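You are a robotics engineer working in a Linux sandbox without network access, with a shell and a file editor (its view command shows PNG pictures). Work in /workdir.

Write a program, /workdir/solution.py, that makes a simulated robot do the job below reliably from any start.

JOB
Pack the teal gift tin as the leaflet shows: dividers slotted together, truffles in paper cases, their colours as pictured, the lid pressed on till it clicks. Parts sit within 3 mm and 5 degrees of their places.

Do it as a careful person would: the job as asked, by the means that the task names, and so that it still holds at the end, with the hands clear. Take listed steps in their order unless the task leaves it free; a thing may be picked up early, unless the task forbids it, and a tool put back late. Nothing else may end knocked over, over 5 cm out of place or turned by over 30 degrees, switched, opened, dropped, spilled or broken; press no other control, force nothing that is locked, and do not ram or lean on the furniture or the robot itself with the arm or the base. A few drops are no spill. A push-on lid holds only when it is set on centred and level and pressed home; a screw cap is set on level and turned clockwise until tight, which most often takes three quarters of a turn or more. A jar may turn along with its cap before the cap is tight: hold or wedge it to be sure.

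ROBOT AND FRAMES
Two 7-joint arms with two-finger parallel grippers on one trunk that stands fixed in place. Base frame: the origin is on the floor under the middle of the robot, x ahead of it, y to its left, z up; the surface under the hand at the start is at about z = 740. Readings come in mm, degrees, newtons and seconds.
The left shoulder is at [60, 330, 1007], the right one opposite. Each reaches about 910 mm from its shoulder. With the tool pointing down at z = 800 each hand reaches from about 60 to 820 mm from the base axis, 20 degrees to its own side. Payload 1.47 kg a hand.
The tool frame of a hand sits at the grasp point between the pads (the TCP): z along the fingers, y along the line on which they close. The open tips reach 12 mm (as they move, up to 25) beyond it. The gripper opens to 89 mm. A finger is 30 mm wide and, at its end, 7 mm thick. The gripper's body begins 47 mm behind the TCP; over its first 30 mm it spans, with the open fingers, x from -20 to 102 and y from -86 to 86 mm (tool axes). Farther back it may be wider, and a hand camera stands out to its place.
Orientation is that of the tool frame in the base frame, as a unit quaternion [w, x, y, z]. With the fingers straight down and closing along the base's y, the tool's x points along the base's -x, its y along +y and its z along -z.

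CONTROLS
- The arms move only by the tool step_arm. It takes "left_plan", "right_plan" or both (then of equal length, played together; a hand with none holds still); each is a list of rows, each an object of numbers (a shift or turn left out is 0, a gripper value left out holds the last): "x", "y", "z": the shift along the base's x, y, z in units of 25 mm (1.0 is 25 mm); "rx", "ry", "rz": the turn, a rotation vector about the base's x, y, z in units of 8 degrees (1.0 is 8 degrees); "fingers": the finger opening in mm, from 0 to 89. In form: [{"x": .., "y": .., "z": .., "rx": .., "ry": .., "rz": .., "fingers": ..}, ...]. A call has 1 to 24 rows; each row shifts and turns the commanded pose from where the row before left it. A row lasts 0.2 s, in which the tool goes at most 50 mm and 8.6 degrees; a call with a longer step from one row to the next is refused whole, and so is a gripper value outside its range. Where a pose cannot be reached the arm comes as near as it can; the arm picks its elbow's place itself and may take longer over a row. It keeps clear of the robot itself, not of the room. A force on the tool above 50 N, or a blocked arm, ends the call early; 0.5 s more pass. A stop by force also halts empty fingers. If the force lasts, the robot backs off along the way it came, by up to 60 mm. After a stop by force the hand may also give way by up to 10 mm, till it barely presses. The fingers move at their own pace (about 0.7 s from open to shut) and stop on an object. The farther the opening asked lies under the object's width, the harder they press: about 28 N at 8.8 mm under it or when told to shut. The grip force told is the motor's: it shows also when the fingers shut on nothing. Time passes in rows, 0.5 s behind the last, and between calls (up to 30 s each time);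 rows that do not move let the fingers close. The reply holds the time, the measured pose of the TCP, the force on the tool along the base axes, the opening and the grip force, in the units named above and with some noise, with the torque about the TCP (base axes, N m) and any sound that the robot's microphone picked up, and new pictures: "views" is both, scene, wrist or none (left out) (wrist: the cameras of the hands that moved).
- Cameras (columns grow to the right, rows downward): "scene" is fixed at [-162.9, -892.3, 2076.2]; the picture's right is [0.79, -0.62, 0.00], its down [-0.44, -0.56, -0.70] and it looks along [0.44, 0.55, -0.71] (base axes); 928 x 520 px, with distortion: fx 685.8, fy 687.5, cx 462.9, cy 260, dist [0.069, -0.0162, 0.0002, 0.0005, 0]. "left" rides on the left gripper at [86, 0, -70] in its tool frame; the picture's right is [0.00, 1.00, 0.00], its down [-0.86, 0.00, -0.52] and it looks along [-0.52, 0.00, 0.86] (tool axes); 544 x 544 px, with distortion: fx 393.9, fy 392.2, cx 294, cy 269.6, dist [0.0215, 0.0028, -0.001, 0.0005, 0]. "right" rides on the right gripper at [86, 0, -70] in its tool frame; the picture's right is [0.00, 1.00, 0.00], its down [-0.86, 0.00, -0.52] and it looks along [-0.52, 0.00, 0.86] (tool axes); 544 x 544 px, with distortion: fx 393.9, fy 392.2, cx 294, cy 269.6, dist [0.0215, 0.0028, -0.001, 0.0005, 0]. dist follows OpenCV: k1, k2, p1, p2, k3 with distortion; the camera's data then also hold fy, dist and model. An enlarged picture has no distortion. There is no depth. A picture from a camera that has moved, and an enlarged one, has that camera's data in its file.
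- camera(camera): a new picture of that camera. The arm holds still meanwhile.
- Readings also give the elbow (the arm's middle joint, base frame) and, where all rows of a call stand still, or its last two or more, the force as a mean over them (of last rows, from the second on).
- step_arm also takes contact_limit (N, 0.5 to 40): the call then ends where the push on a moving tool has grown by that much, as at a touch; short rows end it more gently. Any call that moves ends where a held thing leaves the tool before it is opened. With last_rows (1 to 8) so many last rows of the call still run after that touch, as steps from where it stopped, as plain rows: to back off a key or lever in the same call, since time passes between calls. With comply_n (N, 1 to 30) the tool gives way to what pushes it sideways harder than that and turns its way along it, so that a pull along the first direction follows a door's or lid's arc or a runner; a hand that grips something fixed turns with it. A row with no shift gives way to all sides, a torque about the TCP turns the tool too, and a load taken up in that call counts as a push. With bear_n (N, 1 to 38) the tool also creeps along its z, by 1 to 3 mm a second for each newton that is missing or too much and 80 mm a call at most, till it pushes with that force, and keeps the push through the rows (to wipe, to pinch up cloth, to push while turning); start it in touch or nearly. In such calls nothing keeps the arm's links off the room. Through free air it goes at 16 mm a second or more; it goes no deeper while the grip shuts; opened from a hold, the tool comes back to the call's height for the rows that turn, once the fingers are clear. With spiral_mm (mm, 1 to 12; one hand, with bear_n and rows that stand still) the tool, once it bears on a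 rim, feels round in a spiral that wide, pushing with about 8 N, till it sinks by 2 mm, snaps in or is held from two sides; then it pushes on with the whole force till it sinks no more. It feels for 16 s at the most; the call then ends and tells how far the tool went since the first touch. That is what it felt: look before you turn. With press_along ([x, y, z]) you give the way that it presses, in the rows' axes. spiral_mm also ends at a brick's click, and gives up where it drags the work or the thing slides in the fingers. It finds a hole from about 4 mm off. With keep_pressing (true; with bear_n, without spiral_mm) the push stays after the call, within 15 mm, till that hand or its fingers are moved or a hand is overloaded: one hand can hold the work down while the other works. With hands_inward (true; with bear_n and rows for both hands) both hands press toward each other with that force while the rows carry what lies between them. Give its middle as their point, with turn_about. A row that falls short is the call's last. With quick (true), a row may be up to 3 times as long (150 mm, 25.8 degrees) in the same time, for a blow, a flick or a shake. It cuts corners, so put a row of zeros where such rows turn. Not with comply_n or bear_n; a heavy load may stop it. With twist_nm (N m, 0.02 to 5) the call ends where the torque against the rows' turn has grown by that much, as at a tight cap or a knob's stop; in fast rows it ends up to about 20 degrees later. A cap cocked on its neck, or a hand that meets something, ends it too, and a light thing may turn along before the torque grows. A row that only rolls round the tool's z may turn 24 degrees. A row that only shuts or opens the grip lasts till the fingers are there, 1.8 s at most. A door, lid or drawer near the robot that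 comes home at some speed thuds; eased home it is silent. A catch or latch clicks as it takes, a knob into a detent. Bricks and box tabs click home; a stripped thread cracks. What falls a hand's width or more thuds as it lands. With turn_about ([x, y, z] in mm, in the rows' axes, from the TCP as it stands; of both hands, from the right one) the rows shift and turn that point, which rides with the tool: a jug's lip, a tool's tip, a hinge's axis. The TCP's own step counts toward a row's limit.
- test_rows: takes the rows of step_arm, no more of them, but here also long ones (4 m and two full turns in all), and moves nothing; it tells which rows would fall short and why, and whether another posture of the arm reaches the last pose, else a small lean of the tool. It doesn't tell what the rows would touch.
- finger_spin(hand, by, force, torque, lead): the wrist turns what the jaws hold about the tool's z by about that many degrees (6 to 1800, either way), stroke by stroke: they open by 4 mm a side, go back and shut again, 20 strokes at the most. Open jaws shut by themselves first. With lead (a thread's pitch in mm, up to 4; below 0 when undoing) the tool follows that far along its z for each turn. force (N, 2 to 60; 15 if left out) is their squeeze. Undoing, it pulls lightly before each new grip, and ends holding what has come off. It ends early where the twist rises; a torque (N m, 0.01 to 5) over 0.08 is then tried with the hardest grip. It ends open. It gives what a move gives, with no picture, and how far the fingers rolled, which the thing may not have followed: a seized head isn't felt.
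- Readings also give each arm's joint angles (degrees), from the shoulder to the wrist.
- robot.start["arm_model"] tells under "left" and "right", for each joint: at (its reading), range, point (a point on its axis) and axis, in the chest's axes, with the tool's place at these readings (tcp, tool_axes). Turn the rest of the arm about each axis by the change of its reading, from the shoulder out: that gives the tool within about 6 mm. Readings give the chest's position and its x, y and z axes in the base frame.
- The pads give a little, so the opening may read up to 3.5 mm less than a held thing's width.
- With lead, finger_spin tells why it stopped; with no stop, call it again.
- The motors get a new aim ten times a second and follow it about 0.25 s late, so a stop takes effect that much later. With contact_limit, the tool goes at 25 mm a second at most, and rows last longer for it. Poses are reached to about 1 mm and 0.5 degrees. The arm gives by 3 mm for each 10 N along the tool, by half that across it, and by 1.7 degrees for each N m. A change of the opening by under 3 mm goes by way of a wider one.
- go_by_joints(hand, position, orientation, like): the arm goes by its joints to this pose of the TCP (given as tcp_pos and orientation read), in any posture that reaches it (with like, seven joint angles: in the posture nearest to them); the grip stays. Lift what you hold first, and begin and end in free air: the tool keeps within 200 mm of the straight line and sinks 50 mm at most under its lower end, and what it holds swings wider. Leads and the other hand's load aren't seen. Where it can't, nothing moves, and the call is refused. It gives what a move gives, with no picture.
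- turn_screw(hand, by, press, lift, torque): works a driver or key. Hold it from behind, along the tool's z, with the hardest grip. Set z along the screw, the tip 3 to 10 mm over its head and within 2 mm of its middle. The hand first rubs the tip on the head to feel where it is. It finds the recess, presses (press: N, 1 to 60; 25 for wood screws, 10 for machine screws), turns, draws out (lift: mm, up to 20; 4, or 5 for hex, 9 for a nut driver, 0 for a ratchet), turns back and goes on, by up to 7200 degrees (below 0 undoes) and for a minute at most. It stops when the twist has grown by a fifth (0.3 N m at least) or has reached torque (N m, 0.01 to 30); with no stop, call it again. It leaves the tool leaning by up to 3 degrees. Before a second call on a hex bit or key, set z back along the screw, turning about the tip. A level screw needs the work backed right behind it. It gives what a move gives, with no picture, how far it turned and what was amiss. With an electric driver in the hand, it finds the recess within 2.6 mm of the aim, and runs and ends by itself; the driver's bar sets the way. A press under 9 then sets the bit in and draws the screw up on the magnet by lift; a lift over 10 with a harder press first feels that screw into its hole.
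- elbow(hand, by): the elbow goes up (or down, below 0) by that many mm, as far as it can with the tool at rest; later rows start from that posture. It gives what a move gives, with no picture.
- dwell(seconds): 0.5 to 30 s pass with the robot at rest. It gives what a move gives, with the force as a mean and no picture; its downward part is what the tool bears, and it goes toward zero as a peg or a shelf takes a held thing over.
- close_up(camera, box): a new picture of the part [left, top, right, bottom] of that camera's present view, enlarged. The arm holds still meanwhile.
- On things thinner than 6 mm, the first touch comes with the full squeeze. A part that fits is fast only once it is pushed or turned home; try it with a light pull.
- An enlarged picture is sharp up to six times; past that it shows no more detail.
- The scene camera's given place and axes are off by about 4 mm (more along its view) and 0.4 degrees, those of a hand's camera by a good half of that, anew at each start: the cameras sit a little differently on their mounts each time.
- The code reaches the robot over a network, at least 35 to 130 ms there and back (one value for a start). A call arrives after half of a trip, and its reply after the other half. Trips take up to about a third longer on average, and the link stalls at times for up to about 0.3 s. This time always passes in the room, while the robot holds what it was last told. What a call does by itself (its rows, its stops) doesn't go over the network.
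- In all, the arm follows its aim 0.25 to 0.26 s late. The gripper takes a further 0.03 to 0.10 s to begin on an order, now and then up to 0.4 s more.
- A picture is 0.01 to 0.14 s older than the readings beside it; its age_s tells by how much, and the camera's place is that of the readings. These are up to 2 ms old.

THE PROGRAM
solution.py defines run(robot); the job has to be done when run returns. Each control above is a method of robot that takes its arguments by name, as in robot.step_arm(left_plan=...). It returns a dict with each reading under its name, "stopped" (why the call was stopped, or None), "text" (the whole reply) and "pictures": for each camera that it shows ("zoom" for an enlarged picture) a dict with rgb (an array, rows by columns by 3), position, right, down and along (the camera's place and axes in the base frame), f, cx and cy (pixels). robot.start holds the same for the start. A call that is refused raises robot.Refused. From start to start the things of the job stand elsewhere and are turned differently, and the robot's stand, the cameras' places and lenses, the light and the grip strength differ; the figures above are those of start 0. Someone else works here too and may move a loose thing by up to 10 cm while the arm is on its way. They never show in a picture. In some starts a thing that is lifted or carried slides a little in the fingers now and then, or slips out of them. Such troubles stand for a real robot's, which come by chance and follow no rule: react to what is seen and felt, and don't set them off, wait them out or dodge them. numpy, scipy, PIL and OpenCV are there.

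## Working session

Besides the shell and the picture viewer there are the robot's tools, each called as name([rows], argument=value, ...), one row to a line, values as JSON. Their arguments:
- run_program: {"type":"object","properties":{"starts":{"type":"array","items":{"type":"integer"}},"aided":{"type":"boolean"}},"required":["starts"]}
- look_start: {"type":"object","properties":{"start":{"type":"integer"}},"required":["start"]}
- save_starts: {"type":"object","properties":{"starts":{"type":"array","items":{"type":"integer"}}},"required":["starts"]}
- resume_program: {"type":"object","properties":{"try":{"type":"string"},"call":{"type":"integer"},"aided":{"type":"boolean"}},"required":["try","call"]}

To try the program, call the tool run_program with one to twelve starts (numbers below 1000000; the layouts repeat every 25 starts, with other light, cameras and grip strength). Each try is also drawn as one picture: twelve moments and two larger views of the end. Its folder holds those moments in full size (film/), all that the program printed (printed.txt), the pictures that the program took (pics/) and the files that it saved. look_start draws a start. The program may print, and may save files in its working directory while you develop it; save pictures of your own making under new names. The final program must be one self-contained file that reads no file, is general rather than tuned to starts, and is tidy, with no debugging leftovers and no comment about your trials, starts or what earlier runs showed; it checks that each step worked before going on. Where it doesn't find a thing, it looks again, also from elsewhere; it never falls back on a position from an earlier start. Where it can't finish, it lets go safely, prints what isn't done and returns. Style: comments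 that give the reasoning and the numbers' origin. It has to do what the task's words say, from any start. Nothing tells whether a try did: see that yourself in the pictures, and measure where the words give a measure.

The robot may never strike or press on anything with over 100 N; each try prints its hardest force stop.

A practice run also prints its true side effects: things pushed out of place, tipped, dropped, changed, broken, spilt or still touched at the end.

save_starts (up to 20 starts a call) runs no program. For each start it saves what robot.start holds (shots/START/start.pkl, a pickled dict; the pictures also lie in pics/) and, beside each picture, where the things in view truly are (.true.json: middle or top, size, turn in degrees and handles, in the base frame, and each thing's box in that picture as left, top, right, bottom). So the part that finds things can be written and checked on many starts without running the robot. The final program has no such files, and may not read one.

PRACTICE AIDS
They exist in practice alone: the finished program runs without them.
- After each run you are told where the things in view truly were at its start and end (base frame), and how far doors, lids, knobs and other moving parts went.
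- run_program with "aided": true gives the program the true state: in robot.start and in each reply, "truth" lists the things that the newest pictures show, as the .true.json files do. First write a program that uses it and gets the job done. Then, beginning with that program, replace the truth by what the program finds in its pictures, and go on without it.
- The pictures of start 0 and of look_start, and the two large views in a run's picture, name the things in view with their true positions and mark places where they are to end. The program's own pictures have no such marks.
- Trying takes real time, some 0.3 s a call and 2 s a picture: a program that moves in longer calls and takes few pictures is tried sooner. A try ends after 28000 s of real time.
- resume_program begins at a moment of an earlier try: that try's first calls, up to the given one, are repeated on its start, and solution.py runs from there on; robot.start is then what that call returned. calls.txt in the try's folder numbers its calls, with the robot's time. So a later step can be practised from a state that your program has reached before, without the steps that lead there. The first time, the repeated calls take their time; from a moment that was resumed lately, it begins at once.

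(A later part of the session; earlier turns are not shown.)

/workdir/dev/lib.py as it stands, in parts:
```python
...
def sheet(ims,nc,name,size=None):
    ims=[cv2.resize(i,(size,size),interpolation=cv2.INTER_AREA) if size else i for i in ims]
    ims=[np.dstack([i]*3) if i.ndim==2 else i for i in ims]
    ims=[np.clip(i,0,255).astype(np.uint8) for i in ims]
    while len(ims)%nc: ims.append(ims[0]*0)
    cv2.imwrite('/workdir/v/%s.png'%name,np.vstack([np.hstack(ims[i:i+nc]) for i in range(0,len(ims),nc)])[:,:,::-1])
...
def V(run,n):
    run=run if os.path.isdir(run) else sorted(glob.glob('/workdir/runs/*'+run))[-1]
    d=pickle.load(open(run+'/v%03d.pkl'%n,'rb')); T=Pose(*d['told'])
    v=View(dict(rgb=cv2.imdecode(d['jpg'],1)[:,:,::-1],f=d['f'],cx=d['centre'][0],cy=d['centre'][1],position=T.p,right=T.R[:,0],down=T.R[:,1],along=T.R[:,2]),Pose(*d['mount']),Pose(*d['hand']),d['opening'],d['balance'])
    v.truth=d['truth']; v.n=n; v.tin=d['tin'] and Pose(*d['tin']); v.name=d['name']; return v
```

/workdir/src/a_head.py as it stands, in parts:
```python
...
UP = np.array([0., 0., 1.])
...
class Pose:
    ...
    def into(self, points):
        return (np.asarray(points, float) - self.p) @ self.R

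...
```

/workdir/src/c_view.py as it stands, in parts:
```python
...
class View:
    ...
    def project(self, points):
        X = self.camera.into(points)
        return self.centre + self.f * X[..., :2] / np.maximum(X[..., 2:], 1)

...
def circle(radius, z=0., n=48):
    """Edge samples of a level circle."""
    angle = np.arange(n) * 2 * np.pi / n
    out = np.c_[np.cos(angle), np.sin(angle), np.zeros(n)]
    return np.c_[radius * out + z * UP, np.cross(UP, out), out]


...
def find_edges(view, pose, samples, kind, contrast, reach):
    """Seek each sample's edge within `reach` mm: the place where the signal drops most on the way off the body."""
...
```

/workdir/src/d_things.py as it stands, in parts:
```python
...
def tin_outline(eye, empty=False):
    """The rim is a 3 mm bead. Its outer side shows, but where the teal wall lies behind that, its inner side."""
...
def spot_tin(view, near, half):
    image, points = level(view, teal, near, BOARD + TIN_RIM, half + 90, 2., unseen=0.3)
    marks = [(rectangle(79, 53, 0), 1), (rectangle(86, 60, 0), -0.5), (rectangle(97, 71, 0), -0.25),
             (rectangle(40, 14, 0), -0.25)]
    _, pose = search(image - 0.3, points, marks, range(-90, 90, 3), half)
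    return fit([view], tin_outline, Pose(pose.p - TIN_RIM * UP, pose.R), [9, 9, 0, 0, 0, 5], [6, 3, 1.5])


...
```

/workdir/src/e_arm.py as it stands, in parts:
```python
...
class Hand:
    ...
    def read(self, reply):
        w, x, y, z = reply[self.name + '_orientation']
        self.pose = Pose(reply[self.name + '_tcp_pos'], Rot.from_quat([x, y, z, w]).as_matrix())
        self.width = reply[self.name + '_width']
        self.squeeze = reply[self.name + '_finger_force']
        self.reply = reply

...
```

```bash
cd /workdir && cat src/f_table.py
```

```text
# The tin's six cells lie on a 52 mm grid. Seen from above with the tin's length from left to right, the leaflet
# shows pistachio, coconut, dark in the far row and the reverse in the near one: the same from either side.
CELLS = [(np.array([x, y, TIN_FLOOR]), kind) for y, kinds in ((26.2, ('pistachio', 'coconut', 'dark')),
                                                              (-26.2, ('dark', 'coconut', 'pistachio')))
         for x, kind in zip((-52.2, 0, 52.2), kinds)]
MIDDLES = np.array([cell for cell, _ in CELLS])


class Table:
    """The two hands, what they have seen of the table, and the tin on it."""

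    def __init__(self, robot):
        self.hands = self.left, self.right = Hand(robot, 'left'), Hand(robot, 'right')
        self.busy = self.left
        self.tin = self.inside = None
        self.views, self.surveys, self.leads = [], 0, {}
        for hand in self.hands:
            hand.jump(hand.home)

    def other(self, hand):
        return self.right if hand is self.left else self.left

    def use(self, hand):
        """Make room for a hand by parking the other one."""
        idle = self.other(hand)
        if idle.pose.gap(idle.home)[0] > 10:
            idle.travel(idle.home)
        self.busy = hand
        return hand

    def nearest(self, p):
        return sorted(self.hands, key=lambda hand: hand.distance(p))

    def survey(self):
        """Look the whole table over from 430 mm up, each time from other places.

        A view spans 590 mm, but only the 200 mm between the fingers reach the near edge, hence the close spacing.
        """
        x, aside = ((620, 0), (580, 60), (650, -50))[self.surveys % 3]
        self.surveys += 1
        self.views, self.leads = [], {}
        for hand, ys in ((self.right, (-75, -240)), (self.left, (90, 255, 420))):
            for y in ys:
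                self.use(hand).travel(hand.vantage(np.array([x, y + aside, BOARD]), 430, 0), fingers=89)
                self.views.append(hand.look())

    def in_tin(self, p, margin=0.):
        return np.all(np.abs(self.tin.into(p)[..., :2]) < np.array([81, 55]) + margin, axis=-1)

    def spotted(self, spot):
        """What `spot` finds outside the tin in the survey's pictures, as (score, place, ...), best first."""
        return distinct([find for view in self.views for find in spot(view, view.camera.p, 260)
                         if not self.in_tin(find[1])], 25)

    def find(self, name, spot, examine, keep=False):
        """Follow up the survey's leads till one bears a close look; survey anew when they run out."""
        for fresh in range(3):
            if fresh:
                self.survey()
            if name not in self.leads:
                self.leads[name] = self.spotted(spot)
            while self.leads[name]:
                lead = self.leads[name].pop(0)
                found = examine(lead[1])
                if found is not None:
                    self.leads[name][:0] = [lead] * keep
                    return found
        raise Trouble(f'no {name} is to be seen')

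    def find_tin(self):
        """Look round about where the tin was, then over the whole table."""
        for fresh in range(4):
            if fresh or self.tin is None:
                self.survey()
                self.tin = max((find for view in self.views for find in tins(view)), key=lambda find: find[0])[1]
            hand = self.use(self.nearest(self.tin.p)[0])
            pose, share = spot_tin(hand.look_down(self.tin.p + TIN_RIM * UP, 330, 210), self.tin.p, 110)
            if share > 0.6:
                self.tin = pose
                return
        raise Trouble('the tin is not to be seen')

    def track_tin(self, view):
        """Update the tin's place from a picture; False if it isn't where it was."""
        pose, share = fit([view], tin_outline, self.tin, [2, 2, 0, 0, 0, 1.5], [4, 2, 1.2])
        if share > 0.55:
            self.tin = pose
        return share > 0.55

    def follow_tin(self, hand):
        """Look for the tin from where the hand hovers. True if it has stayed put, else find it for the next try."""
        view, before = hand.look(), self.tin
        if not self.track_tin(view):
            self.tin, share = spot_tin(view, before.p, 110)
            if share < 0.6:
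                hand.shift(100 * UP)
                self.tin, share = spot_tin(hand.look(), before.p, 110)
            if share < 0.6:
                self.tin = before
                raise Trouble('the tin has gone from under the hand')
        return before.gap(self.tin)[0] < 6 and before.gap(self.tin)[1] < 4, view

    def inspect(self):
        """A picture of the tin from straight above, where no wall hides any of the cells."""
        for _ in range(3):
            view = self.use(self.busy).look_down(self.tin.p + 25 * UP, 250, 112)
            if self.track_tin(view):
                return view
            self.find_tin()
        raise Trouble('the tin cannot be measured')

    def calibrate(self, hand):
        """The camera sits a few mm off its told place. Views from all round the tin agree only for its true place."""
        for _ in range(3):
            self.use(hand)
            target, views = self.tin.p + 25 * UP, []
            for aside, distance, slant in ((-135, 210, 31), (-90, 260, 0), (-45, 190, 31), (0, 260, 0), (45, 230, 45),
                                           (90, 260, 0), (135, 190, 31)):
                pose = hand.vantage(target, distance, hand.chain.azimuth(target) + aside, slant)
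                if hand.reaches(pose):
                    hand.travel(pose, fingers=89)
                    views.append(hand.look(target, 125))
            pose, share = fit(views, lambda eye: tin_outline(eye, empty=True), self.tin, [9, 9, 0, 0.2, 0.2, 5],
                              [7, 4, 2, 1.2, 1.2], mount_slack=[3, 3, 3, 0.4, 0.4, 0.4])
            if share > 0.85 and len(views) > 3:
                self.tin, hand.mount = pose, views[0].told.inverse() @ views[0].camera
                return
            self.find_tin()
        raise Trouble(f'the {hand.name} camera cannot be calibrated')

    def chart(self):
        """From the survey: how far points are from anything but the tin. Also notes how far inside the board they are."""
        step, points = 4., grid([620, 80, BOARD], 600, 4.)
        seen, bare = np.zeros((2,) + points.shape[:2], bool)
        for view in self.views:
            visible = view.sees(points)
            for height in (0, TIN_RIM / 2, TIN_RIM):
                visible &= ~self.in_tin(points + (view.camera.p - points) * height / (view.camera.p[2] - BOARD), 8)
            seen |= visible
            bare |= visible & (view.at(wood, points) > 0.5)
        bare = ndimage.binary_opening(bare)
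        labels, _ = ndimage.label(ndimage.binary_closing(bare | self.in_tin(points, 10), iterations=2))
        outline = np.argwhere(bare & (labels == np.bincount(labels[bare]).argmax()))[:, ::-1].astype(np.float32)
        board = cv2.fillConvexPoly(np.zeros(bare.shape, np.uint8), np.rint(cv2.boxPoints(cv2.minAreaRect(outline))).astype(int), 1)
        inside = ndimage.distance_transform_edt(board) * step - step / 2
        taken = ndimage.binary_opening(seen & ~bare & (inside > 8), np.ones((2, 2)))
        for _, p in self.spotted(spot_cases):
            taken |= np.linalg.norm(points - p, axis=-1) < CASE_RIM + 3
        for _, _, lid in self.spotted(lids)[:1]:
            taken |= np.all(np.abs(lid.into(points)[..., :2]) < [86, 60], axis=-1)
        room = ndimage.distance_transform_edt(~taken) * step

        def reader(image):
            return lambda p: ndimage.map_coordinates(image, ((p - points[0, 0])[..., 1::-1] / step).T, order=1)
        self.inside = reader(inside)
        return reader(room)

    def free_spot(self, hand, near):
        """A bare place on the board, within easy reach of a hand, to set something down."""
        room = self.chart()
        points = grid([600, 80, BOARD], 400, 8.).reshape(-1, 3)
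        space = np.minimum(room(points), np.linalg.norm(np.maximum(np.abs(self.tin.into(points)[:, :2]) - [81, 55], 0), axis=1))
        merit = (np.minimum(space, 60) + 2 * np.minimum(self.inside(points), 30) - np.maximum(hand.distance(points) - 540, 0) / 4
                 - np.linalg.norm(points - near, axis=1) / 30)
        return points[merit.argmax()]

    def suits(self, hand, tin, margin=0.):
        """Every cell must lie over the board, or the tin would rock, and within the hand's reach."""
        cells = tin.out(MIDDLES)
        return hand.distance(cells).max() < hand.span - margin and self.inside(cells).min() > margin

    def station(self, hand):
        """See that the tin stands where this hand can work in it."""
        for _ in range(3):
            if self.suits(hand, self.tin):
                break
            self.survey()
            plan = self.plan_tin(hand, self.chart())
            if plan is None:
                break
            try:
                self.move_tin(*plan)
            except Trouble as trouble:
                print('Moving the tin:', trouble)
                self.busy.grip(16)
            self.find_tin()
        return self.use(hand)

    def plan_tin(self, hand, room):
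        """The nearest place that suits, and how high to lift the tin: just enough to slide it, or over the cases."""
        body = np.vstack([rectangle(81 * s, 55 * s, 0, spacing=8.)[:, :3] for s in (1, 0.7, 0.4)])
        moves = [(x, y, yaw) for x in range(-160, 161, 8) for y in range(-200, 201, 8) for yaw in range(-90, 91, 10)]
        least, over = min(room(self.tin.out(body)).min() - 2, 6), None
        for x, y, yaw in sorted(moves, key=lambda move: np.hypot(*move[:2]) + 1.5 * abs(move[2])):
            def place(share):
                return Pose(self.tin.p + share * np.array([x, y, 0]), yawed(share * yaw) @ self.tin.R)
            goal = place(1)
            if self.suits(hand, goal, 10) and room(goal.out(body)).min() > 10:
                if all(room(place(share).out(body)).min() > least for share in np.arange(0.05, 1, 0.05)):
                    return goal, 3.
                over = over or (goal, 27.)
        return over

    def move_tin(self, goal, lift):
        """Pinch the middle of a long wall, which no divider meets."""
        holds = [at_tips(np.array([0, side * 53.5, TIN_RIM - 10]), tool(yaw)) for side in (1, -1) for yaw in (0, 180)]
        ease, hand, hold = max(((min(hand.chain.ease(pose.p, pose.R) for pose in (raised(self.tin @ hold), raised(goal @ hold))),
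                                 hand, hold) for hand in self.hands for hold in holds), key=lambda option: option[0])
        if ease < 0:
            raise Trouble('no wall is within reach')
        self.use(hand).travel(raised(self.tin @ hold), fingers=22)
        if hand.approach(self.tin @ hold) > 4 or not 1 < hand.grip(0) < 6:
            raise Trouble('the fingers missed the wall')
        hand.shift(lift * UP, step=5)
        hand.move((goal @ hold).shifted(lift * UP), step=5, touch=6)
        hand.shift(-(lift + 3) * UP, step=3, touch=2.5)
        hand.grip(14)
        self.tin = goal


def lids(view, near, half):
    pose, share = spot_lid(view, near, BOARD, half - 60)
    frame = pose.out(rectangle(*FRAME[:2], LID_TOP)[:, :3])
    return [(share * view.sees(frame).mean(), pose.p, pose)]


def tins(view):
    pose, share = spot_tin(view, view.camera.p, 180)
    return [(share * view.sees(pose.out(rectangle(79.5, 53.5, TIN_RIM)[:, :3])).mean(), pose)]
```

```bash
cd /workdir && cat src/g_dividers.py src/h_cases.py
```

```text
PINCH = 9.                                  # the fingertips go this far down a card
OFF_MIDDLE = {LONG: 0., SHORT: 24.}         # a short card is held beside its slot, so the fingers miss the long one


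def pinched(length):
    """A card's pose in the frame of the hand that pinches it."""
    return Pose([OFF_MIDDLE[length], 0, tip_length(0) + CARD_HEIGHT / 2 - PINCH], NATURAL)


def both_ways(pose):
    return [pose, pose @ Pose([0, 0, 0], yawed(180))]


def holds_card(hand):
    return 0.8 < hand.width < 3.5


def holders(view, near, half):
    score, pose = spot_holder(view, near, half - 40)
    return [(score, pose.p)] * (score > 0.45)


class Divider:
    """A step: one card goes into the tin. The long one slides into the end ribs, a short one onto its slot."""

    def __init__(self, table, name, length, x, yaw):
        self.table, self.name, self.length = table, name, length
        self.place = Pose([x, 0, TIN_FLOOR + CARD_HEIGHT / 2], yawed(yaw))
        self.card, self.flush = None, False

    @property
    def seat(self):
        return self.table.tin @ self.place

    def done(self, view):
        pose, share = spot_standing(view, self.seat.p, self.length, 4, self.seat.yaw + np.arange(-20, 20.1, 0.8))
        self.card = pose if share > 0.5 else None
        return self.flush and (self.card is None or abs(self.skew) < 2)

    @property
    def skew(self):
        return wrap(self.card.yaw - self.seat.yaw, 180)

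    def work(self):
        if self.card is None:
            self.insert(self.take())
        elif not self.flush:
            self.press(self.table.station(self.table.busy))
        else:
            self.straighten(self.table.station(self.table.busy))

    def examine(self, p):
        hand = self.table.station(self.table.nearest(p)[0])
        view = hand.look_down(p, 250, 120)
        score, holder = spot_holder(view, p, 30)
        if score > 0.5:
            card, share = spot_standing(view, holder.p + 5.5 * UP, self.length, 42, holder.yaw + np.arange(-6, 6.1, 0.6))
            if share > 0.7:
                return hand, card

    def take(self):
        """Pinch the card in its holder. To reach a far one the hand leans about the card's length."""
        hand, card = self.table.find('divider', holders, self.examine, keep=True)
        side = np.sign(card.into(hand.chain.shoulder)[1])
        top = Pose([0, 0, CARD_HEIGHT / 2 - PINCH], np.eye(3))
        grasps = [way @ pinched(self.length).inverse() for lean in range(0, 28, 2) for way in both_ways(
            card @ top @ Pose([0, 0, 0], turn([-side * lean, 0, 0])) @ top.inverse())]
        grasp = next((grasp for grasp in grasps if hand.reaches(grasp, raised(grasp), grasp.shifted(15 * UP))), None)
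        if grasp is None:
            raise Trouble('the holder is out of reach')
        hand.travel(raised(grasp), fingers=14)
        if hand.approach(grasp, PINCH + 4) < 3:
            hand.grip(0)
        if not holds_card(hand):
            hand.release(14)
            raise Trouble('the fingers missed the card')
        hand.lift(10)
        return hand

    def watch(self, hand, held):
        """The hand's own camera sees the card edge on, so the other one tells how it sits in the fingers.

        It looks from 60 degrees off the vertical, to have the teal wall behind the card and not the card-like floor.
        """
        viewer, card = self.table.other(hand), hand.pose @ held
        away = hand.chain.azimuth(card.p)
        for aside in (0, 15, -15, 30, -30, 45, -45):
            for yaw in (card.yaw + aside + 90, card.yaw + aside - 90):
                pose = viewer.vantage(card.p, 265, yaw, 60)
                if abs(wrap(yaw - away)) < 120 and viewer.reaches(pose):
                    viewer.travel(pose, fingers=89)
                    view = viewer.look(card.p - 15 * UP, 115)
                    fit([view], tin_outline, self.table.tin, np.zeros(6), [3, 1.5], mount_slack=[1, 1, 1, 0, 0, 0])
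                    card, share = spot_held(view, card, self.length, hand.pose)
                    viewer.travel(viewer.home)
                    return hand.pose.inverse() @ card if share > 0.45 else held
        return held

    def insert(self, hand):
        held, drop = pinched(self.length), TIN_RIM - TIN_FLOOR
        for _ in range(5):
            def goal():
                return min((way @ held.inverse() for way in both_ways(self.seat)),
                           key=lambda pose: abs(wrap(pose.yaw - hand.chain.azimuth(pose.p) - 3)))
            hand.travel(goal().shifted((drop + 28) * UP))
            if not holds_card(hand):
                hand.load = None
                raise Trouble('the card slipped out')
            if not self.table.follow_tin(hand)[0]:
                continue
            held = self.watch(hand, held)
            hand.move(goal().shifted((drop + 20) * UP))
            missing = hand.approach(goal().shifted((drop + 2) * UP), 0.)
            if missing < 2:
                missing = hand.approach(goal(), CARD_HEIGHT + 1, touch=4, beyond=1)
            if missing < CARD_HEIGHT / 2 + 1.5:         # the slots or ribs have it; the rest is pressed home
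                hand.release()
                return
            hand.shift((drop + 28 - missing) * UP, step=10)
        raise Trouble('the card will not go in')

    def press(self, hand):
        """Press on both halves with shut fingers; where they stop tells whether the card is down."""
        reach, highest = (52 if self.length == LONG else 26), -9.
        R = tool(hand.outward(self.seat.p, (self.seat.yaw + 90, self.seat.yaw - 90))[0])
        hand.travel(raised(at_tips(self.seat.out([reach, 0, 0]), R)), fingers=0)
        if not self.table.follow_tin(hand)[0]:
            return
        for x in (reach, -reach):
            goal = at_tips(self.seat.out([x, 0, CARD_HEIGHT / 2]), R)
            hand.move(goal.shifted(16 * UP))
            hand.move(goal.shifted(-4 * UP), step=3, touch=6)
            highest = max(highest, abs(hand.pose.p[2] - goal.p[2]))
            hand.move(goal.shifted(16 * UP))
        self.flush = highest < 1.8

    def straighten(self, hand):
        """Nothing but its slot holds a short card, so it can swivel. A pinch brings it into line with the pads."""
        way = min(both_ways(self.seat), key=lambda way: abs(wrap(way.yaw - hand.chain.azimuth(way.p))))
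        grasp = at_tips(way.out([-28, 0, CARD_HEIGHT / 2 - 5]), tool(way.yaw))
        hand.travel(raised(grasp), fingers=min(10 + 1.6 * abs(self.skew), 34))
        if self.table.follow_tin(hand)[0] and hand.approach(grasp, 7) < 2:
            hand.settle(grasp.p)
            hand.grip(0)
            hand.release(8)
def upright_tool(hand, table, p, pitch=0.):
    """Tool axes in line with the tin, so that the fingers clear a cell's sides, most outward first."""
    return [tool(yaw, pitch) for yaw in hand.outward(p, table.tin.yaw + np.arange(0, 360, 90))]


class Case:
    """A step: a paper case goes into a cell. There is no room round it, so the fingers spread inside it."""

    DEPTH = 13.                             # shut fingers jam in the cone 11 mm over its foot

    def __init__(self, table, name, cell):
        self.table, self.name, self.cell = table, name, cell
        self.case, self.nudges = None, 0

    @property
    def seat(self):
        return self.table.tin.out(self.cell)

    def done(self, view):
        seat = self.seat
        self.case = None
        if view.at(brown, seat + circle(17, 12)[:, :3]).mean() > 0.3:
            self.case, _ = fit_case([view], seat + CASE_HEIGHT / 2 * UP, seat[2:])
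        return (self.case is not None and self.case.tilt < 1
                and np.linalg.norm((self.case.p - seat)[:2]) < 1. + 0.4 * self.nudges)

    def work(self):
        if self.case is None:
            self.put(self.take())
        elif self.case.tilt < 1:
            self.centre(self.table.station(self.table.busy))
        else:
            raise Trouble('a case lies tipped in its cell')

    def examine(self, p):
        """One picture settles an upright case; for a tipped one a second is taken from the side."""
        table = self.table
        hand = table.station(table.left if table.left.distance(p) < table.left.span else table.nearest(p)[0])
        hover = raised(at_tips(p, upright_tool(hand, table, p)[0]))
        if hand.reaches(hover):
            hand.travel(hover, fingers=0)
            views = [hand.look(p, 55)]
        else:
            views = [hand.look_down(p, 230, 55)]
        for _, middle in spot_cases(views[0], p, 20)[:1]:
            case, share = fit_case(views, middle)
            if case.tilt > 1 or share < 0.7:
                views.append(hand.look_down(middle, 230, 45, aside=50))
                case, share = fit_case(views, middle)
            if share > 0.5:
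                return hand, case

    def take(self):
        for _ in range(4):
            hand, case = self.table.find('paper case', spot_cases, self.examine)
            grasp = at_tips(case.p + self.DEPTH * UP, upright_tool(hand, self.table, case.p)[0])
            if case.tilt < 1 and hand.reaches(grasp, raised(grasp)):
                self.spread(hand, grasp)
                hand.lift(4)
                return hand
            self.fetch(hand, case)
        raise Trouble('the case will not stand up')

    def spread(self, hand, grasp):
        hand.travel(raised(grasp), fingers=0)
        if hand.approach(grasp, CASE_HEIGHT - self.DEPTH + 3, touch=2) > 2.5:
            raise Trouble('the fingers met the rim')
        hand.grip(19)

    def fetch(self, hand, case):
        """Take a far or tipped case by its rim from outside and stand it on the board.

        The hand pitches about the line between the pads: from 55 degrees with the camera on top to -15, where
        the camera nears the table. A case left within 45 degrees of upright falls on its foot.
        """
        axis, rim = case.R[:, 2], case.out([0, 0, CASE_HEIGHT - 1])
        lying = 25 < case.tilt < 155
        floor = BOARD if self.table.inside(rim) > 0 else COUNTER
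        options = []
        for yaw in (heading(-axis), heading(axis)) if lying else (hand.chain.azimuth(rim),):
            lean = np.degrees(np.arctan2(axis @ yawed(yaw)[:, 0], axis[2])) if case.tilt < 155 else -180
            for pitch in range(0, 56, 5):
                R, after = tool(yaw, pitch), np.clip(pitch + lean, -15, 55)
                tips = rim + 7 * R[:, 2]
                tips[2] = max(tips[2], floor + 2 + 16 * np.sin(np.radians(pitch)))
                grasp = at_tips(tips, R, 40)
                if hand.reaches(grasp, raised(grasp), grasp.shifted(25 * UP)):
                    options.append((abs(lean - after + pitch) + 0.6 * pitch, grasp, yaw, after))
        if not options:
            raise Trouble('a case is out of reach')
        _, grasp, yaw, after = min(options, key=lambda option: option[0])
        spot = self.table.free_spot(hand, rim)
        hand.travel(raised(grasp), fingers=56)
        if hand.approach(grasp, 22, touch=2) > 6:
            raise Trouble('the fingers did not get round the case')
        next((opening for opening in (38, 35, 32, 29) if hand.grip(opening) > opening + 0.8), None)
        held = hand.pose.inverse() @ case
        hand.lift(54)
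        down = Pose([0, 0, 0], tool(hand.chain.azimuth(spot), after))
        outline = (down @ held).out(np.vstack([circle(CASE_FOOT), circle(CASE_RIM, CASE_HEIGHT)])[:, :3])
        down = down.shifted(spot - np.r_[outline.mean(0)[:2], outline[:, 2].min() - 1])
        hand.travel(raised(down))
        hand.approach(down, touch=1.5)
        hand.release()
        self.table.leads['paper case'].insert(0, (1., spot + 10 * UP))

    def put(self, hand):
        for _ in range(4):
            R = upright_tool(hand, self.table, self.seat)[0]
            hand.travel(raised(at_tips(self.seat, R)))
            steady, view = self.table.follow_tin(hand)
            near_wall = hand.pose.out(np.c_[np.full(9, 18.), np.linspace(-6, 6, 9), np.full(9, tip_length(19) + 2)])
            if view.at(brown, near_wall).mean() < 0.4 and view.at(plum, near_wall).mean() < -0.1:
                hand.load = None
                raise Trouble('the case slipped off')
            if steady:
                goal = at_tips(self.seat + self.DEPTH * UP, upright_tool(hand, self.table, self.seat)[0], 19)
                if hand.approach(goal, 12, touch=2) < 8:
                    hand.release()
                    return
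        raise Trouble('the case will not go in')

    def centre(self, hand):
        self.nudges += 1
        off = self.case.p - self.seat
        R = upright_tool(hand, self.table, self.seat)[0]
        hand.travel(raised(at_tips(self.seat + off, R)), fingers=0)
        if self.table.follow_tin(hand)[0]:
            self.spread(hand, at_tips(self.seat + off + self.DEPTH * UP, R))
            goal = at_tips(self.seat + self.DEPTH * UP, R, 19)
            hand.shift(3 * UP)
            hand.approach(goal, 3, touch=2)
            hand.release(4)
```

```bash
cd /workdir && cat src/i_truffles.py src/j_lid.py src/k_run.py dev/log.py dev/lib.py dev/show.py dev/t_ov.py
```

```text
def pitched_grasps(hand, point, opening):
    """Grasps at a point with the fingers as upright as the arm's reach allows."""
    grasps = (at_tips(point, tool(hand.chain.azimuth(point), pitch), opening) for pitch in range(0, 42, 3))
    return (grasp for grasp in grasps if hand.reaches(grasp, raised(grasp), grasp.shifted(20 * UP)))


class Truffle:
    """A step: a truffle goes into a case. The fingers are too thick for the cell, so it is let go just over it."""

    DEPTH = 2.                              # the fingertips go this far past its middle
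    MIDDLE = 16.5                           # its middle over the tin's floor, in its case

    def __init__(self, table, name, cell, kind):
        self.table, self.name, self.cell, self.kind = table, name, cell, kind
        self.truffle = None

    @property
    def seat(self):
        return self.table.tin.out(self.cell) + self.MIDDLE * UP

    def done(self, view):
        self.truffle = None
        if self.dropped:
            self.truffle, share = fit([view], truffle_outline, Pose(self.seat, np.eye(3)), [2, 2, 0, 0, 0, 0], [3, 2.5])
        return self.truffle is not None

    dropped = False

    def work(self):
        self.put(*self.take())

    def leads(self, view, near, half):
        return [(score, p) for score, p, kind in spot_truffles(view, near, DISH + 15, half)
                if kind == self.kind and score > 0.6 and self.table.inside(p) > 0]

    def examine(self, p):
        hand = self.table.station(self.table.right if self.table.right.distance(p) < 780 else self.table.left)
        for grasp in pitched_grasps(hand, p, 31):
            hand.travel(raised(grasp), fingers=46)
            view = hand.look(p, 55)
            for _, middle in sorted(self.leads(view, p, 15), key=lambda lead: np.linalg.norm(lead[1] - p))[:1]:
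                truffle, share = fit([view], truffle_outline, Pose(middle, np.eye(3)), [3, 3, 0, 0, 0, 0], [4, 3])
                if share > 0.45:
                    return hand, truffle.p
            return None

    def take(self):
        hand, p = self.table.find(self.kind + ' truffle', self.leads, self.examine)
        grasp = at_tips(p + self.DEPTH * hand.aim.R[:, 2], hand.aim.R, 31)
        if hand.approach(grasp, 19) < 3:
            hand.settle(grasp.p)
            hand.grip(28.5)
        if not 29.2 < hand.width < 34:
            hand.release(46)
            raise Trouble('the fingers missed the truffle')
        held = hand.pose.into(p) * [1, 0, 1]
        hand.lift(35)
        return hand, held

    def put(self, hand, held):
        pitch = np.linalg.norm(split(hand.aim.R)[1])
        for _ in range(4):
            def goal():
                yaw = hand.outward(self.seat, (self.table.tin.yaw, self.table.tin.yaw + 180))[0] + 90
                R = tool(hand.outward(self.seat, (yaw, yaw + 180))[0], pitch)
                pose = Pose(self.seat - R @ held, R)
                return pose.shifted((self.table.tin.p[2] + TIN_RIM - 6.5 + pitch / 6 - pose.out([0, 0, tip_length(31)])[2]) * UP)
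            hand.travel(raised(goal()))
            if hand.width < 29.2:
                hand.load = None
                raise Trouble('the truffle slipped out')
            if self.table.follow_tin(hand)[0] and hand.approach(goal(), 6, touch=2) < 4:
                hand.settle(goal().p)
                hand.release()
                self.dropped = True
                return
        raise Trouble('the truffle will not go in')
class Lid:
    """The last step: the lid is taken by its knob, set on level and pressed till it clicks."""

    name = 'the lid'

    def __init__(self, table):
        self.table, self.clicked = table, False

    @property
    def seat(self):
        return self.table.tin @ Pose(LID_SEAT * UP, np.eye(3))

    def done(self, view):
        return self.clicked

    def work(self):
        self.put(*self.take())

    def examine(self, p):
        hand = self.table.station(self.table.nearest(p)[0])
        lid, share = spot_lid(hand.look_down(p, 250, 135), p, BOARD, 30)
        if share > 0.5:
            return hand, lid

    def take(self):
        hand, lid = self.table.find('lid', lids, self.examine, keep=True)
        grasp = next(pitched_grasps(hand, lid.out([0, 0, KNOB_TOP - 11]), 22), None)
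        if grasp is None:
            raise Trouble('the lid is out of reach')
        hand.travel(raised(grasp), fingers=40)
        if hand.approach(grasp, 16) < 3:
            hand.grip(0)
        if not 18 < hand.width < 25:
            hand.release(40)
            raise Trouble('the fingers missed the knob')
        held = hand.pose.inverse() @ lid
        hand.lift(36)
        return hand, held

    def put(self, hand, held):
        for _ in range(5):
            def goal():
                return max((way @ held.inverse() for way in both_ways(self.seat)),
                           key=lambda pose: hand.chain.ease(pose.p, pose.R))
            hand.travel(goal().shifted(30 * UP))
            if hand.width < 18:
                hand.load = None
                raise Trouble('the lid slipped out')
            steady, view = self.table.follow_tin(hand)
            lid, share = fit([view], lid_outline, hand.pose @ held, [3, 3, 3, 3, 3, 3], [5, 3, 1.5, 1.2])
            if share > 0.5:
                held = hand.pose.inverse() @ lid
            if steady:
                hand.move(goal().shifted(20 * UP))
                missing = hand.approach(goal(), 14, touch=3)
                if missing < 4:
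                    hand.shift(-8 * UP, step=2, touch=18)
                    self.clicked = 'snap' in hand.reply['text']
                    hand.release()
                    return
                hand.shift(15 * UP)
        raise Trouble('the lid will not go on')
def plan(table):
    """The leaflet's steps, in its order."""
    steps = [Divider(table, 'the long divider', LONG, 0, 0), Divider(table, 'the first short divider', SHORT, 26, 90),
             Divider(table, 'the second short divider', SHORT, -26, 90)]
    steps += [Case(table, f'paper case {n}', cell) for n, (cell, _) in enumerate(CELLS, 1)]
    steps += [Truffle(table, f'truffle {n} ({kind})', cell, kind) for n, (cell, kind) in enumerate(CELLS, 1)]
    return steps + [Lid(table)]


def finish(table, step):
    for _ in range(9):
        if step.done(table.inspect()):
            return
        try:
            step.work()
        except Trouble as trouble:
            print(f'{step.name}: {trouble}; trying again')
            table.busy.put_back()
    raise Trouble(f'{step.name} did not work out')


def run(robot):
    table = Table(robot)
    steps = plan(table)
    try:
        table.find_tin()
        table.chart()
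        table.station(table.left)
        for hand in table.hands[::-1]:
            table.calibrate(hand)
        while steps:
            finish(table, steps[0])
            steps.pop(0)
        print('The tin is packed.')
    except Trouble as trouble:
        print(f'Stopped: {trouble}. Not done:', ', '.join(step.name for step in steps))
    for hand in table.hands:
        hand.put_back()
        hand.travel(hand.home)

# ---- dev logging (not part of the final program)
import pickle, traceback, os, functools
np.set_printoptions(suppress=True,precision=2,linewidth=200)
_L=open('log.txt','w'); _S=dict(n=0,t=0.,calls=0,truth={},depth=0)
def log(*a): print('%6.1f c%-4d'%(_S['t'],_S['calls'])+' '*_S['depth'],*a,file=_L,flush=True)
def fmt(x):
    if isinstance(x,Pose): return '<%.1f,%.1f,%.1f y%.1f t%.1f>'%(*x.p,x.yaw,min(x.tilt,180-x.tilt) if x.R[2,2]<0 else x.tilt)
    if isinstance(x,Hand): return x.name
    if isinstance(x,View): return 'v%03d'%getattr(x,'n',-1)
    if isinstance(x,(tuple,list)): return '('+' '.join(fmt(y) for y in x[:7])+')'
    if isinstance(x,(float,np.floating)): return '%.2f'%x
    if isinstance(x,np.ndarray): return str(x.round(1)) if x.size<7 else 'arr'
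    if callable(x): return x.__name__
    if hasattr(x,'table'): return x.name
    if isinstance(x,Table): return ''
    return str(x)[:60]
def wrap_fn(owner,name,pre=False,post=None):
    f=getattr(owner,name) if owner else globals()[name]
    @functools.wraps(f)
    def g(*a,**k):
        if pre: log('>',name,*map(fmt,a)); _S['depth']+=1
        try: r=f(*a,**k)
        except Exception as e:
            if pre: _S['depth']-=1; log('!',name,repr(e))
            raise
        if pre: _S['depth']-=1
        if not pre or r is not None or post: log('=',name,*([] if pre else map(fmt,a)),'->',fmt(r),post(*a) if post else '')
        return r
    setattr(owner,name,g) if owner else globals().__setitem__(name,g)
def rel_truth(table):
    T=_S['truth']; tin=[t for t in T if t['name']=='gift tin'] if T else []
    if not tin: return ''
    P=Pose(np.array(tin[0]['centre'])-[0,0,22.5],table.tin.R); out='TRUE tin %s y%s (est-true %s);'%(tin[0]['centre'],tin[0]['yaw'],(table.tin.p-P.p)[:2].round(1))
    for t in T:
        q=P.into(t['centre'])
        if t is not tin[0] and abs(q[0])<90 and abs(q[1])<64:
            if 'divider' in t['name']: out+=' %s%s y%d t%d'%(t['name'][0],q.round(0).astype(int),wrap(t['yaw']-P.yaw,90),t['tilt'])
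            else: c=MIDDLES[np.argmin(np.linalg.norm(MIDDLES[:,:2]-q[:2],axis=1))]; out+=' %s%s%s'%(t['name'][:2],(q-c).round(0).astype(int),'t%d'%t['tilt'] if t['tilt'] else '')
    return out
def near_truth(p):
    if not _S['truth']: return ''
    t=min(_S['truth'],key=lambda t:np.linalg.norm(np.array(t['centre'])-p)); return 'TRUE %s %s y%s t%s'%(t['name'],t['centre'],t['yaw'],t['tilt'])
class Spy:
    def __init__(s,r): s.r=r; s.start=r.start; s.Refused=r.Refused
    def __getattr__(s,n):
        f=getattr(s.r,n)
        def g(**k):
            r=f(**k); _S['calls']+=1; _S['t']=r.get('time',_S['t'])
            if 'truth' in r: T=r['truth']; _S['truth']=T['things'] if isinstance(T,dict) else T
            if n!='close_up' and (r['stopped'] and 'as was asked' not in r['stopped'] or 'heard' in r['text'] or 'short' in r['text'].split('truth')[0]):
                log('*',[l[:150] for l in r['text'].split('\n') if not l.startswith(('left','right','chest','time','truth','pict'))])
            return r
        return g
_look=Hand.look
def look(self,target=None,radius=None):
    v=_look(self,target,radius); _S['n']+=1; v.n=_S['n']
    raw=np.clip((v.rgb-2)/self.balance+.5,0,255).astype(np.uint8)
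    pickle.dump(dict(jpg=cv2.imencode('.jpg',raw[:,:,::-1],[cv2.IMWRITE_JPEG_QUALITY,97,cv2.IMWRITE_JPEG_SAMPLING_FACTOR,0x111111])[1],f=v.f,centre=v.centre,told=(v.told.p,v.told.R),mount=(self.mount.p,self.mount.R),hand=(v.hand.p,v.hand.R),opening=v.opening,balance=self.balance,truth=_S['truth'],name=self.name,tin=_S.get('table') and _S['table'].tin and (_S['table'].tin.p,_S['table'].tin.R)),open('v%03d.pkl'%v.n,'wb'))
    return v
Hand.look=look
_ti=Table.__init__
def ti(self,robot): _S['table']=self; _ti(self,robot)
Table.__init__=ti
for n in ('survey','find_tin','move_tin'): wrap_fn(Table,n,True,lambda t,*a:fmt(t.tin)+' v%d'%_S['n'])
wrap_fn(Table,'calibrate',True,lambda t,h:'%s %s %s eye %s '%(h.mount.p,turn_of(h.mount.R),fmt(t.tin),(h.pose@h.eye).p-camera_pose(_S['last']).p if 'last' in _S else '')+rel_truth(t))
wrap_fn(Table,'inspect',False,lambda t:rel_truth(t)); wrap_fn(Table,'follow_tin',False,lambda t,h:fmt(t.tin)+' '+near_truth(h.tips)); wrap_fn(Table,'free_spot'); wrap_fn(Table,'plan_tin')
wrap_fn(Hand,'approach',False,lambda h,g,*a:'err %s'%(h.pose.p-g.p)[:2].round(1)); wrap_fn(Hand,'grip',False,lambda h,o:'%.1fN'%h.squeeze)
for n in ('spot_standing','spot_held','fit_case','spot_lid'): 
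    def mk(n):
        f=globals()[n]
        def g(*a,**k):
            r=f(*a,**k)
            if n!='spot_lid' or a[3]<100: log('=',n,fmt(a[0]),fmt(r),near_truth(r[0].p))
            return r
        globals()[n]=g
    mk(n)
for C in (Divider,Case,Truffle,Lid):
    for n in ('take','insert','press','straighten','fetch','centre','put','watch'):
        if hasattr(C,n): wrap_fn(C,n,True)
wrap_fn(Truffle,'examine',False,lambda s,p:near_truth(p)); wrap_fn(Truffle,'done',False,lambda s,v:s.truffle and fmt((s.truffle.p-s.seat)[:2]))
wrap_fn(Case,'done',False,lambda s,v:s.case and fmt((s.case.p-s.seat)[:2])); wrap_fn(Divider,'done',False,lambda s,v:s.card and 'skew %.1f flush %s'%(s.skew,s.flush))
_run=run
def run(robot):
    try: _run(Spy(robot))
    except Exception: log(traceback.format_exc()); print(traceback.format_exc()[-600:])
    print('t=%.0f calls=%d pics=%d'%(_S['t'],_S['calls'],_S['n']))
import glob,pickle,sys,time,os
for f in sorted(glob.glob('/workdir/src/*.py')): exec(compile(open(f).read(),f,'exec'))
np.set_printoptions(suppress=True,precision=2,linewidth=170)
TOLD=Pose([85.6,0,-69.6],np.array([[0,1,0],unit([-0.855,0,-0.518]),unit([-0.518,0,0.855])]).T)
def load(path,mount=LEVEL,balance=1.,opening=89):
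    p,r=pickle.load(open(path if path.endswith('.pkl') else path+'.pkl','rb'))
    v=View(p,mount,LEVEL,opening,balance); v.hand=v.told@TOLD.inverse(); v.reply=r; v.name=path
    return v
def true(run,name):
    return [t for k,t in pickle.load(open(run+'/things.pkl','rb')).items() if name in k[0]]
def draw(view,pose,outline,im=None,col=(255,0,255)):
    im=np.clip(view.rgb,0,255).astype(np.uint8).copy() if im is None else im
    for s,_,_ in outline(pose.into(view.camera.p)):
        for u in view.project(pose.out(s[:,:3])): cv2.circle(im,(int(round(u[0])),int(round(u[1]))),0,col,-1)
    return im
def sheet(ims,nc,name,size=None):
    ims=[cv2.resize(i,(size,size),interpolation=cv2.INTER_AREA) if size else i for i in ims]
    ims=[np.dstack([i]*3) if i.ndim==2 else i for i in ims]
    ims=[np.clip(i,0,255).astype(np.uint8) for i in ims]
    while len(ims)%nc: ims.append(ims[0]*0)
    cv2.imwrite('/workdir/v/%s.png'%name,np.vstack([np.hstack(ims[i:i+nc]) for i in range(0,len(ims),nc)])[:,:,::-1])
def dataset(run):
    """balance and mount per hand"""
    f=run+'/cal.pkl'
    if os.path.exists(f): return {h:(Pose(*m),b) for h,(m,b) in pickle.load(open(f,'rb')).items()}
    out={}
    for h,names in (('left',['s0','s1']),('right',['s2'])):
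        B=white_balance([pickle.load(open(run+'/%s.pkl'%n,'rb'))[0] for n in names])
        if h=='left': p0,_=spot_tin(load(run+'/s1',balance=B),[580,80],200)
        vs=[load(g,balance=B) for g in sorted(glob.glob(run+'/tin_%s?.pkl'%h))]
        t=bool(true(run,'gift')[0]['tilt'])
        p,sh=fit(vs,lambda e:tin_outline(e,True),p0,[9,9,2 if t else .2,3*t,3*t,5],[7,4,2,1.2,1.2],[3,3,3,.4,.4,.4])
        out[h]=(vs[0].told.inverse()@vs[0].camera,B)
    pickle.dump({h:((m.p,m.R),b) for h,(m,b) in out.items()},open(f,'wb')); return out
def near_true(run,name,p):
    return min(true(run,name),key=lambda t:np.linalg.norm(np.array(t['centre'])-p))
def V(run,n):
    run=run if os.path.isdir(run) else sorted(glob.glob('/workdir/runs/*'+run))[-1]
    d=pickle.load(open(run+'/v%03d.pkl'%n,'rb')); T=Pose(*d['told'])
    v=View(dict(rgb=cv2.imdecode(d['jpg'],1)[:,:,::-1],f=d['f'],cx=d['centre'][0],cy=d['centre'][1],position=T.p,right=T.R[:,0],down=T.R[:,1],along=T.R[:,2]),Pose(*d['mount']),Pose(*d['hand']),d['opening'],d['balance'])
    v.truth=d['truth']; v.n=n; v.tin=d['tin'] and Pose(*d['tin']); v.name=d['name']; return v
exec(open('/workdir/dev/lib.py').read())
# show.py ncols size run:n,n,n ...
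ims=[]
for a in sys.argv[3:]:
    run,ns=a.split(':')
    for n in ns.split(','):
        im=cv2.resize(np.clip(255*(V(run,int(n)).rgb/255)**.8,0,255).astype(np.uint8),(int(sys.argv[2]),)*2,interpolation=cv2.INTER_AREA); cv2.putText(im,run+':'+n,(4,14),0,.45,(255,255,0),1); ims.append(im)
sheet(ims,int(sys.argv[1]),'a')
exec(open('/workdir/dev/lib.py').read())
ims=[]
def crop(v,im,p,mm):
    u=v.project(p); r=int(mm*v.f/np.linalg.norm(p-v.camera.p)); return cv2.resize(cv2.getRectSubPix(im,(2*r,2*r),tuple(map(float,u))),(300,300),interpolation=cv2.INTER_CUBIC)
def big(v,pose,outline,mm,c=None):
    c=pose.p if c is None else c
    im=crop(v,np.clip(255*(v.rgb/255)**.7,0,255).astype(np.uint8),c,mm); u0=v.project(c); r=int(mm*v.f/np.linalg.norm(c-v.camera.p))
    for s,k,cn in outline(pose.into(v.camera.p)):
        P,n,o,seen,good=find_edges(v,pose,s,k,cn,2)
        for u,w,g in zip(v.project(P),v.project(P)+n*o[:,None],good):
            cv2.circle(im,tuple(int(x) for x in (u-u0)*150/r+150),1,(0,255,255),-1)
            if g: cv2.circle(im,tuple(int(x) for x in (w-u0)*150/r+150),1,(255,0,0),-1)
    return im
if __name__=='__main__':
  for run in ('runs/010_start1','runs/010_start8'):
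    C=dataset(run); v=load(run+'/tray',*C['right'])
    for t in true(run,'truffle')[1:]:
        ims.append(big(v,Pose(t['centre'],np.eye(3)),truffle_outline,22))
  for run,n in (('7','case0b'),('7','case1a'),('8','case0a'),('5','case0a'),('5','case1a')):
    run='runs/010_start'+run; C=dataset(run); v=load(run+'/'+n,*C['left']); c=v.on_level(v.centre,763)[0]; s,m=spot_cases(v,c,10)[0]; t=near_true(run,'case',m)
    p,sh=fit_case([v],m,BOARD if t['centre'][2]>762 else COUNTER); ims.append(big(v,p,case_outline,28,p.out([0,0,9.5])))
  sheet(ims,5,'a')
  for run in sorted(glob.glob('runs/010_*')):
    C=dataset(run); v=load(run+'/lid',*C['right']); p,s=spot_lid(v,v.camera.p,BOARD,60)
    (S,k,c),=lid_outline(0); P,n,o,seen,good=find_edges(v,p,S,k,c,2); o=o*v.camera.into(P)[:,2]/v.f
    out=np.sum(S[:,:3]*S[:,6:9],1)>0; end=abs(S[:,6])>.5
    print(run,[round(float(np.median(o[good&(out==a)&(end==b)])),2) for a in (1,0) for b in (1,0)])
```

```bash
cd /workdir && ls runs runs/011_start13 | head -80; head -60 runs/011_start13/log.txt | cut -c1-220
```

```text
runs:
002_start1
004_start0
005_start5
006_start23
007_start23
008_start23
009_start23
010_start1
010_start5
010_start7
010_start8
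011_start13
011_start2
011_start4
011_start9

runs/011_start13:
calls.txt
film
film.png
log.txt
pics
printed.txt
solution.py
v001.pkl
v002.pkl
v003.pkl
v004.pkl
v005.pkl
v006.pkl
v007.pkl
v008.pkl
v009.pkl
v010.pkl
v011.pkl
v012.pkl
v013.pkl
v014.pkl
v015.pkl
v016.pkl
v017.pkl
v018.pkl
v019.pkl
v020.pkl
v021.pkl
v022.pkl
v023.pkl
v024.pkl
   7.8 c2    > find_tin 
   7.8 c2     > survey 
  25.1 c15    = survey -> None None v5
  31.1 c17    > survey 
  50.8 c32    = survey -> None <518.0,52.5,753.5 y-1.8 t0.0> v11
  57.6 c34    > survey 
  81.8 c49    = survey -> None <518.0,52.6,753.5 y-1.7 t0.0> v17
  88.6 c52    > survey 
 111.3 c68    = survey -> None <518.0,52.4,753.5 y-1.7 t0.0> v23
 117.4 c70   ! find_tin Trouble('the tin is not to be seen')
```

```bash
cd /workdir && rm -f v/a.png && cat > dev/t_tin.py <<'E'
exec(open('/workdir/dev/lib.py').read())
ims=[]
for run,n in (('011_start13',6),('011_start4',6),('011_start9',6)):
    v=V(run,n); t=[t for t in v.truth if t['name']=='gift tin'][0]
    pose,share=spot_tin(v,v.tin.p,110); print(run,v.name,t['centre'],t['yaw'],pose.p,pose.yaw,share,v.balance, v.f, v.rgb.shape)
    im=np.clip(v.rgb,0,255).astype(np.uint8).copy()
    for s,k,cn in tin_outline(pose.into(v.camera.p)):
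        P,nn,o,seen,good=find_edges(v,pose,s,k,cn,1.5)
        print(seen.mean(),good.mean(), np.abs(o[good]).mean())
        for u,w,g in zip(v.project(P),v.project(P)+nn*o[:,None],good):
            cv2.circle(im,tuple(int(x) for x in u),0,(255,255,0),-1)
            if g: cv2.circle(im,tuple(int(x) for x in w),0,(255,0,0),-1)
    u=v.project(pose.p+40*UP).astype(int); ims.append(cv2.resize(cv2.getRectSubPix(im,(300,300),tuple(map(float,u))),(600,600),interpolation=cv2.INTER_CUBIC))
sheet(ims,3,'a')
E
python3 dev/t_tin.py
```

```text
Traceback (most recent call last):
  File "/workdir/dev/t_tin.py", line 5, in <module>
    pose,share=spot_tin(v,v.tin.p,110); print(run,v.name,t['centre'],t['yaw'],pose.p,pose.yaw,share,v.balance, v.f, v.rgb.shape)
                                                                                                    ^^^^^^^^^
AttributeError: 'View' object has no attribute 'balance'
```

View /workdir/v/a.png

```text
The path /workdir/v/a.png does not exist. Please provide a valid path.
```

```bash
cd /workdir && sed -i 's/v.balance, //' dev/t_tin.py && python3 dev/t_tin.py
```

```text
011_start13 left [519.0, 53.0, 776.0] -2.0 [518.96  52.35 753.5 ] -1.783928621213441 0.5 427.2 (544, 544, 3)
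1.0 0.8060344827586207 0.7020758833841391
011_start4 left [503.0, 9.0, 776.0] -65.0 [503.64   7.12 753.5 ] -65.97619474535433 0.24568965517241378 428.8 (544, 544, 3)
1.0 0.6293103448275862 0.8860537347253029
011_start9 left [539.0, 10.0, 776.0] -90.0 [540.42  11.15 753.5 ] -90.04703850759111 1.0 428.9 (544, 544, 3)
1.0 1.0 0.1038722458021045
```

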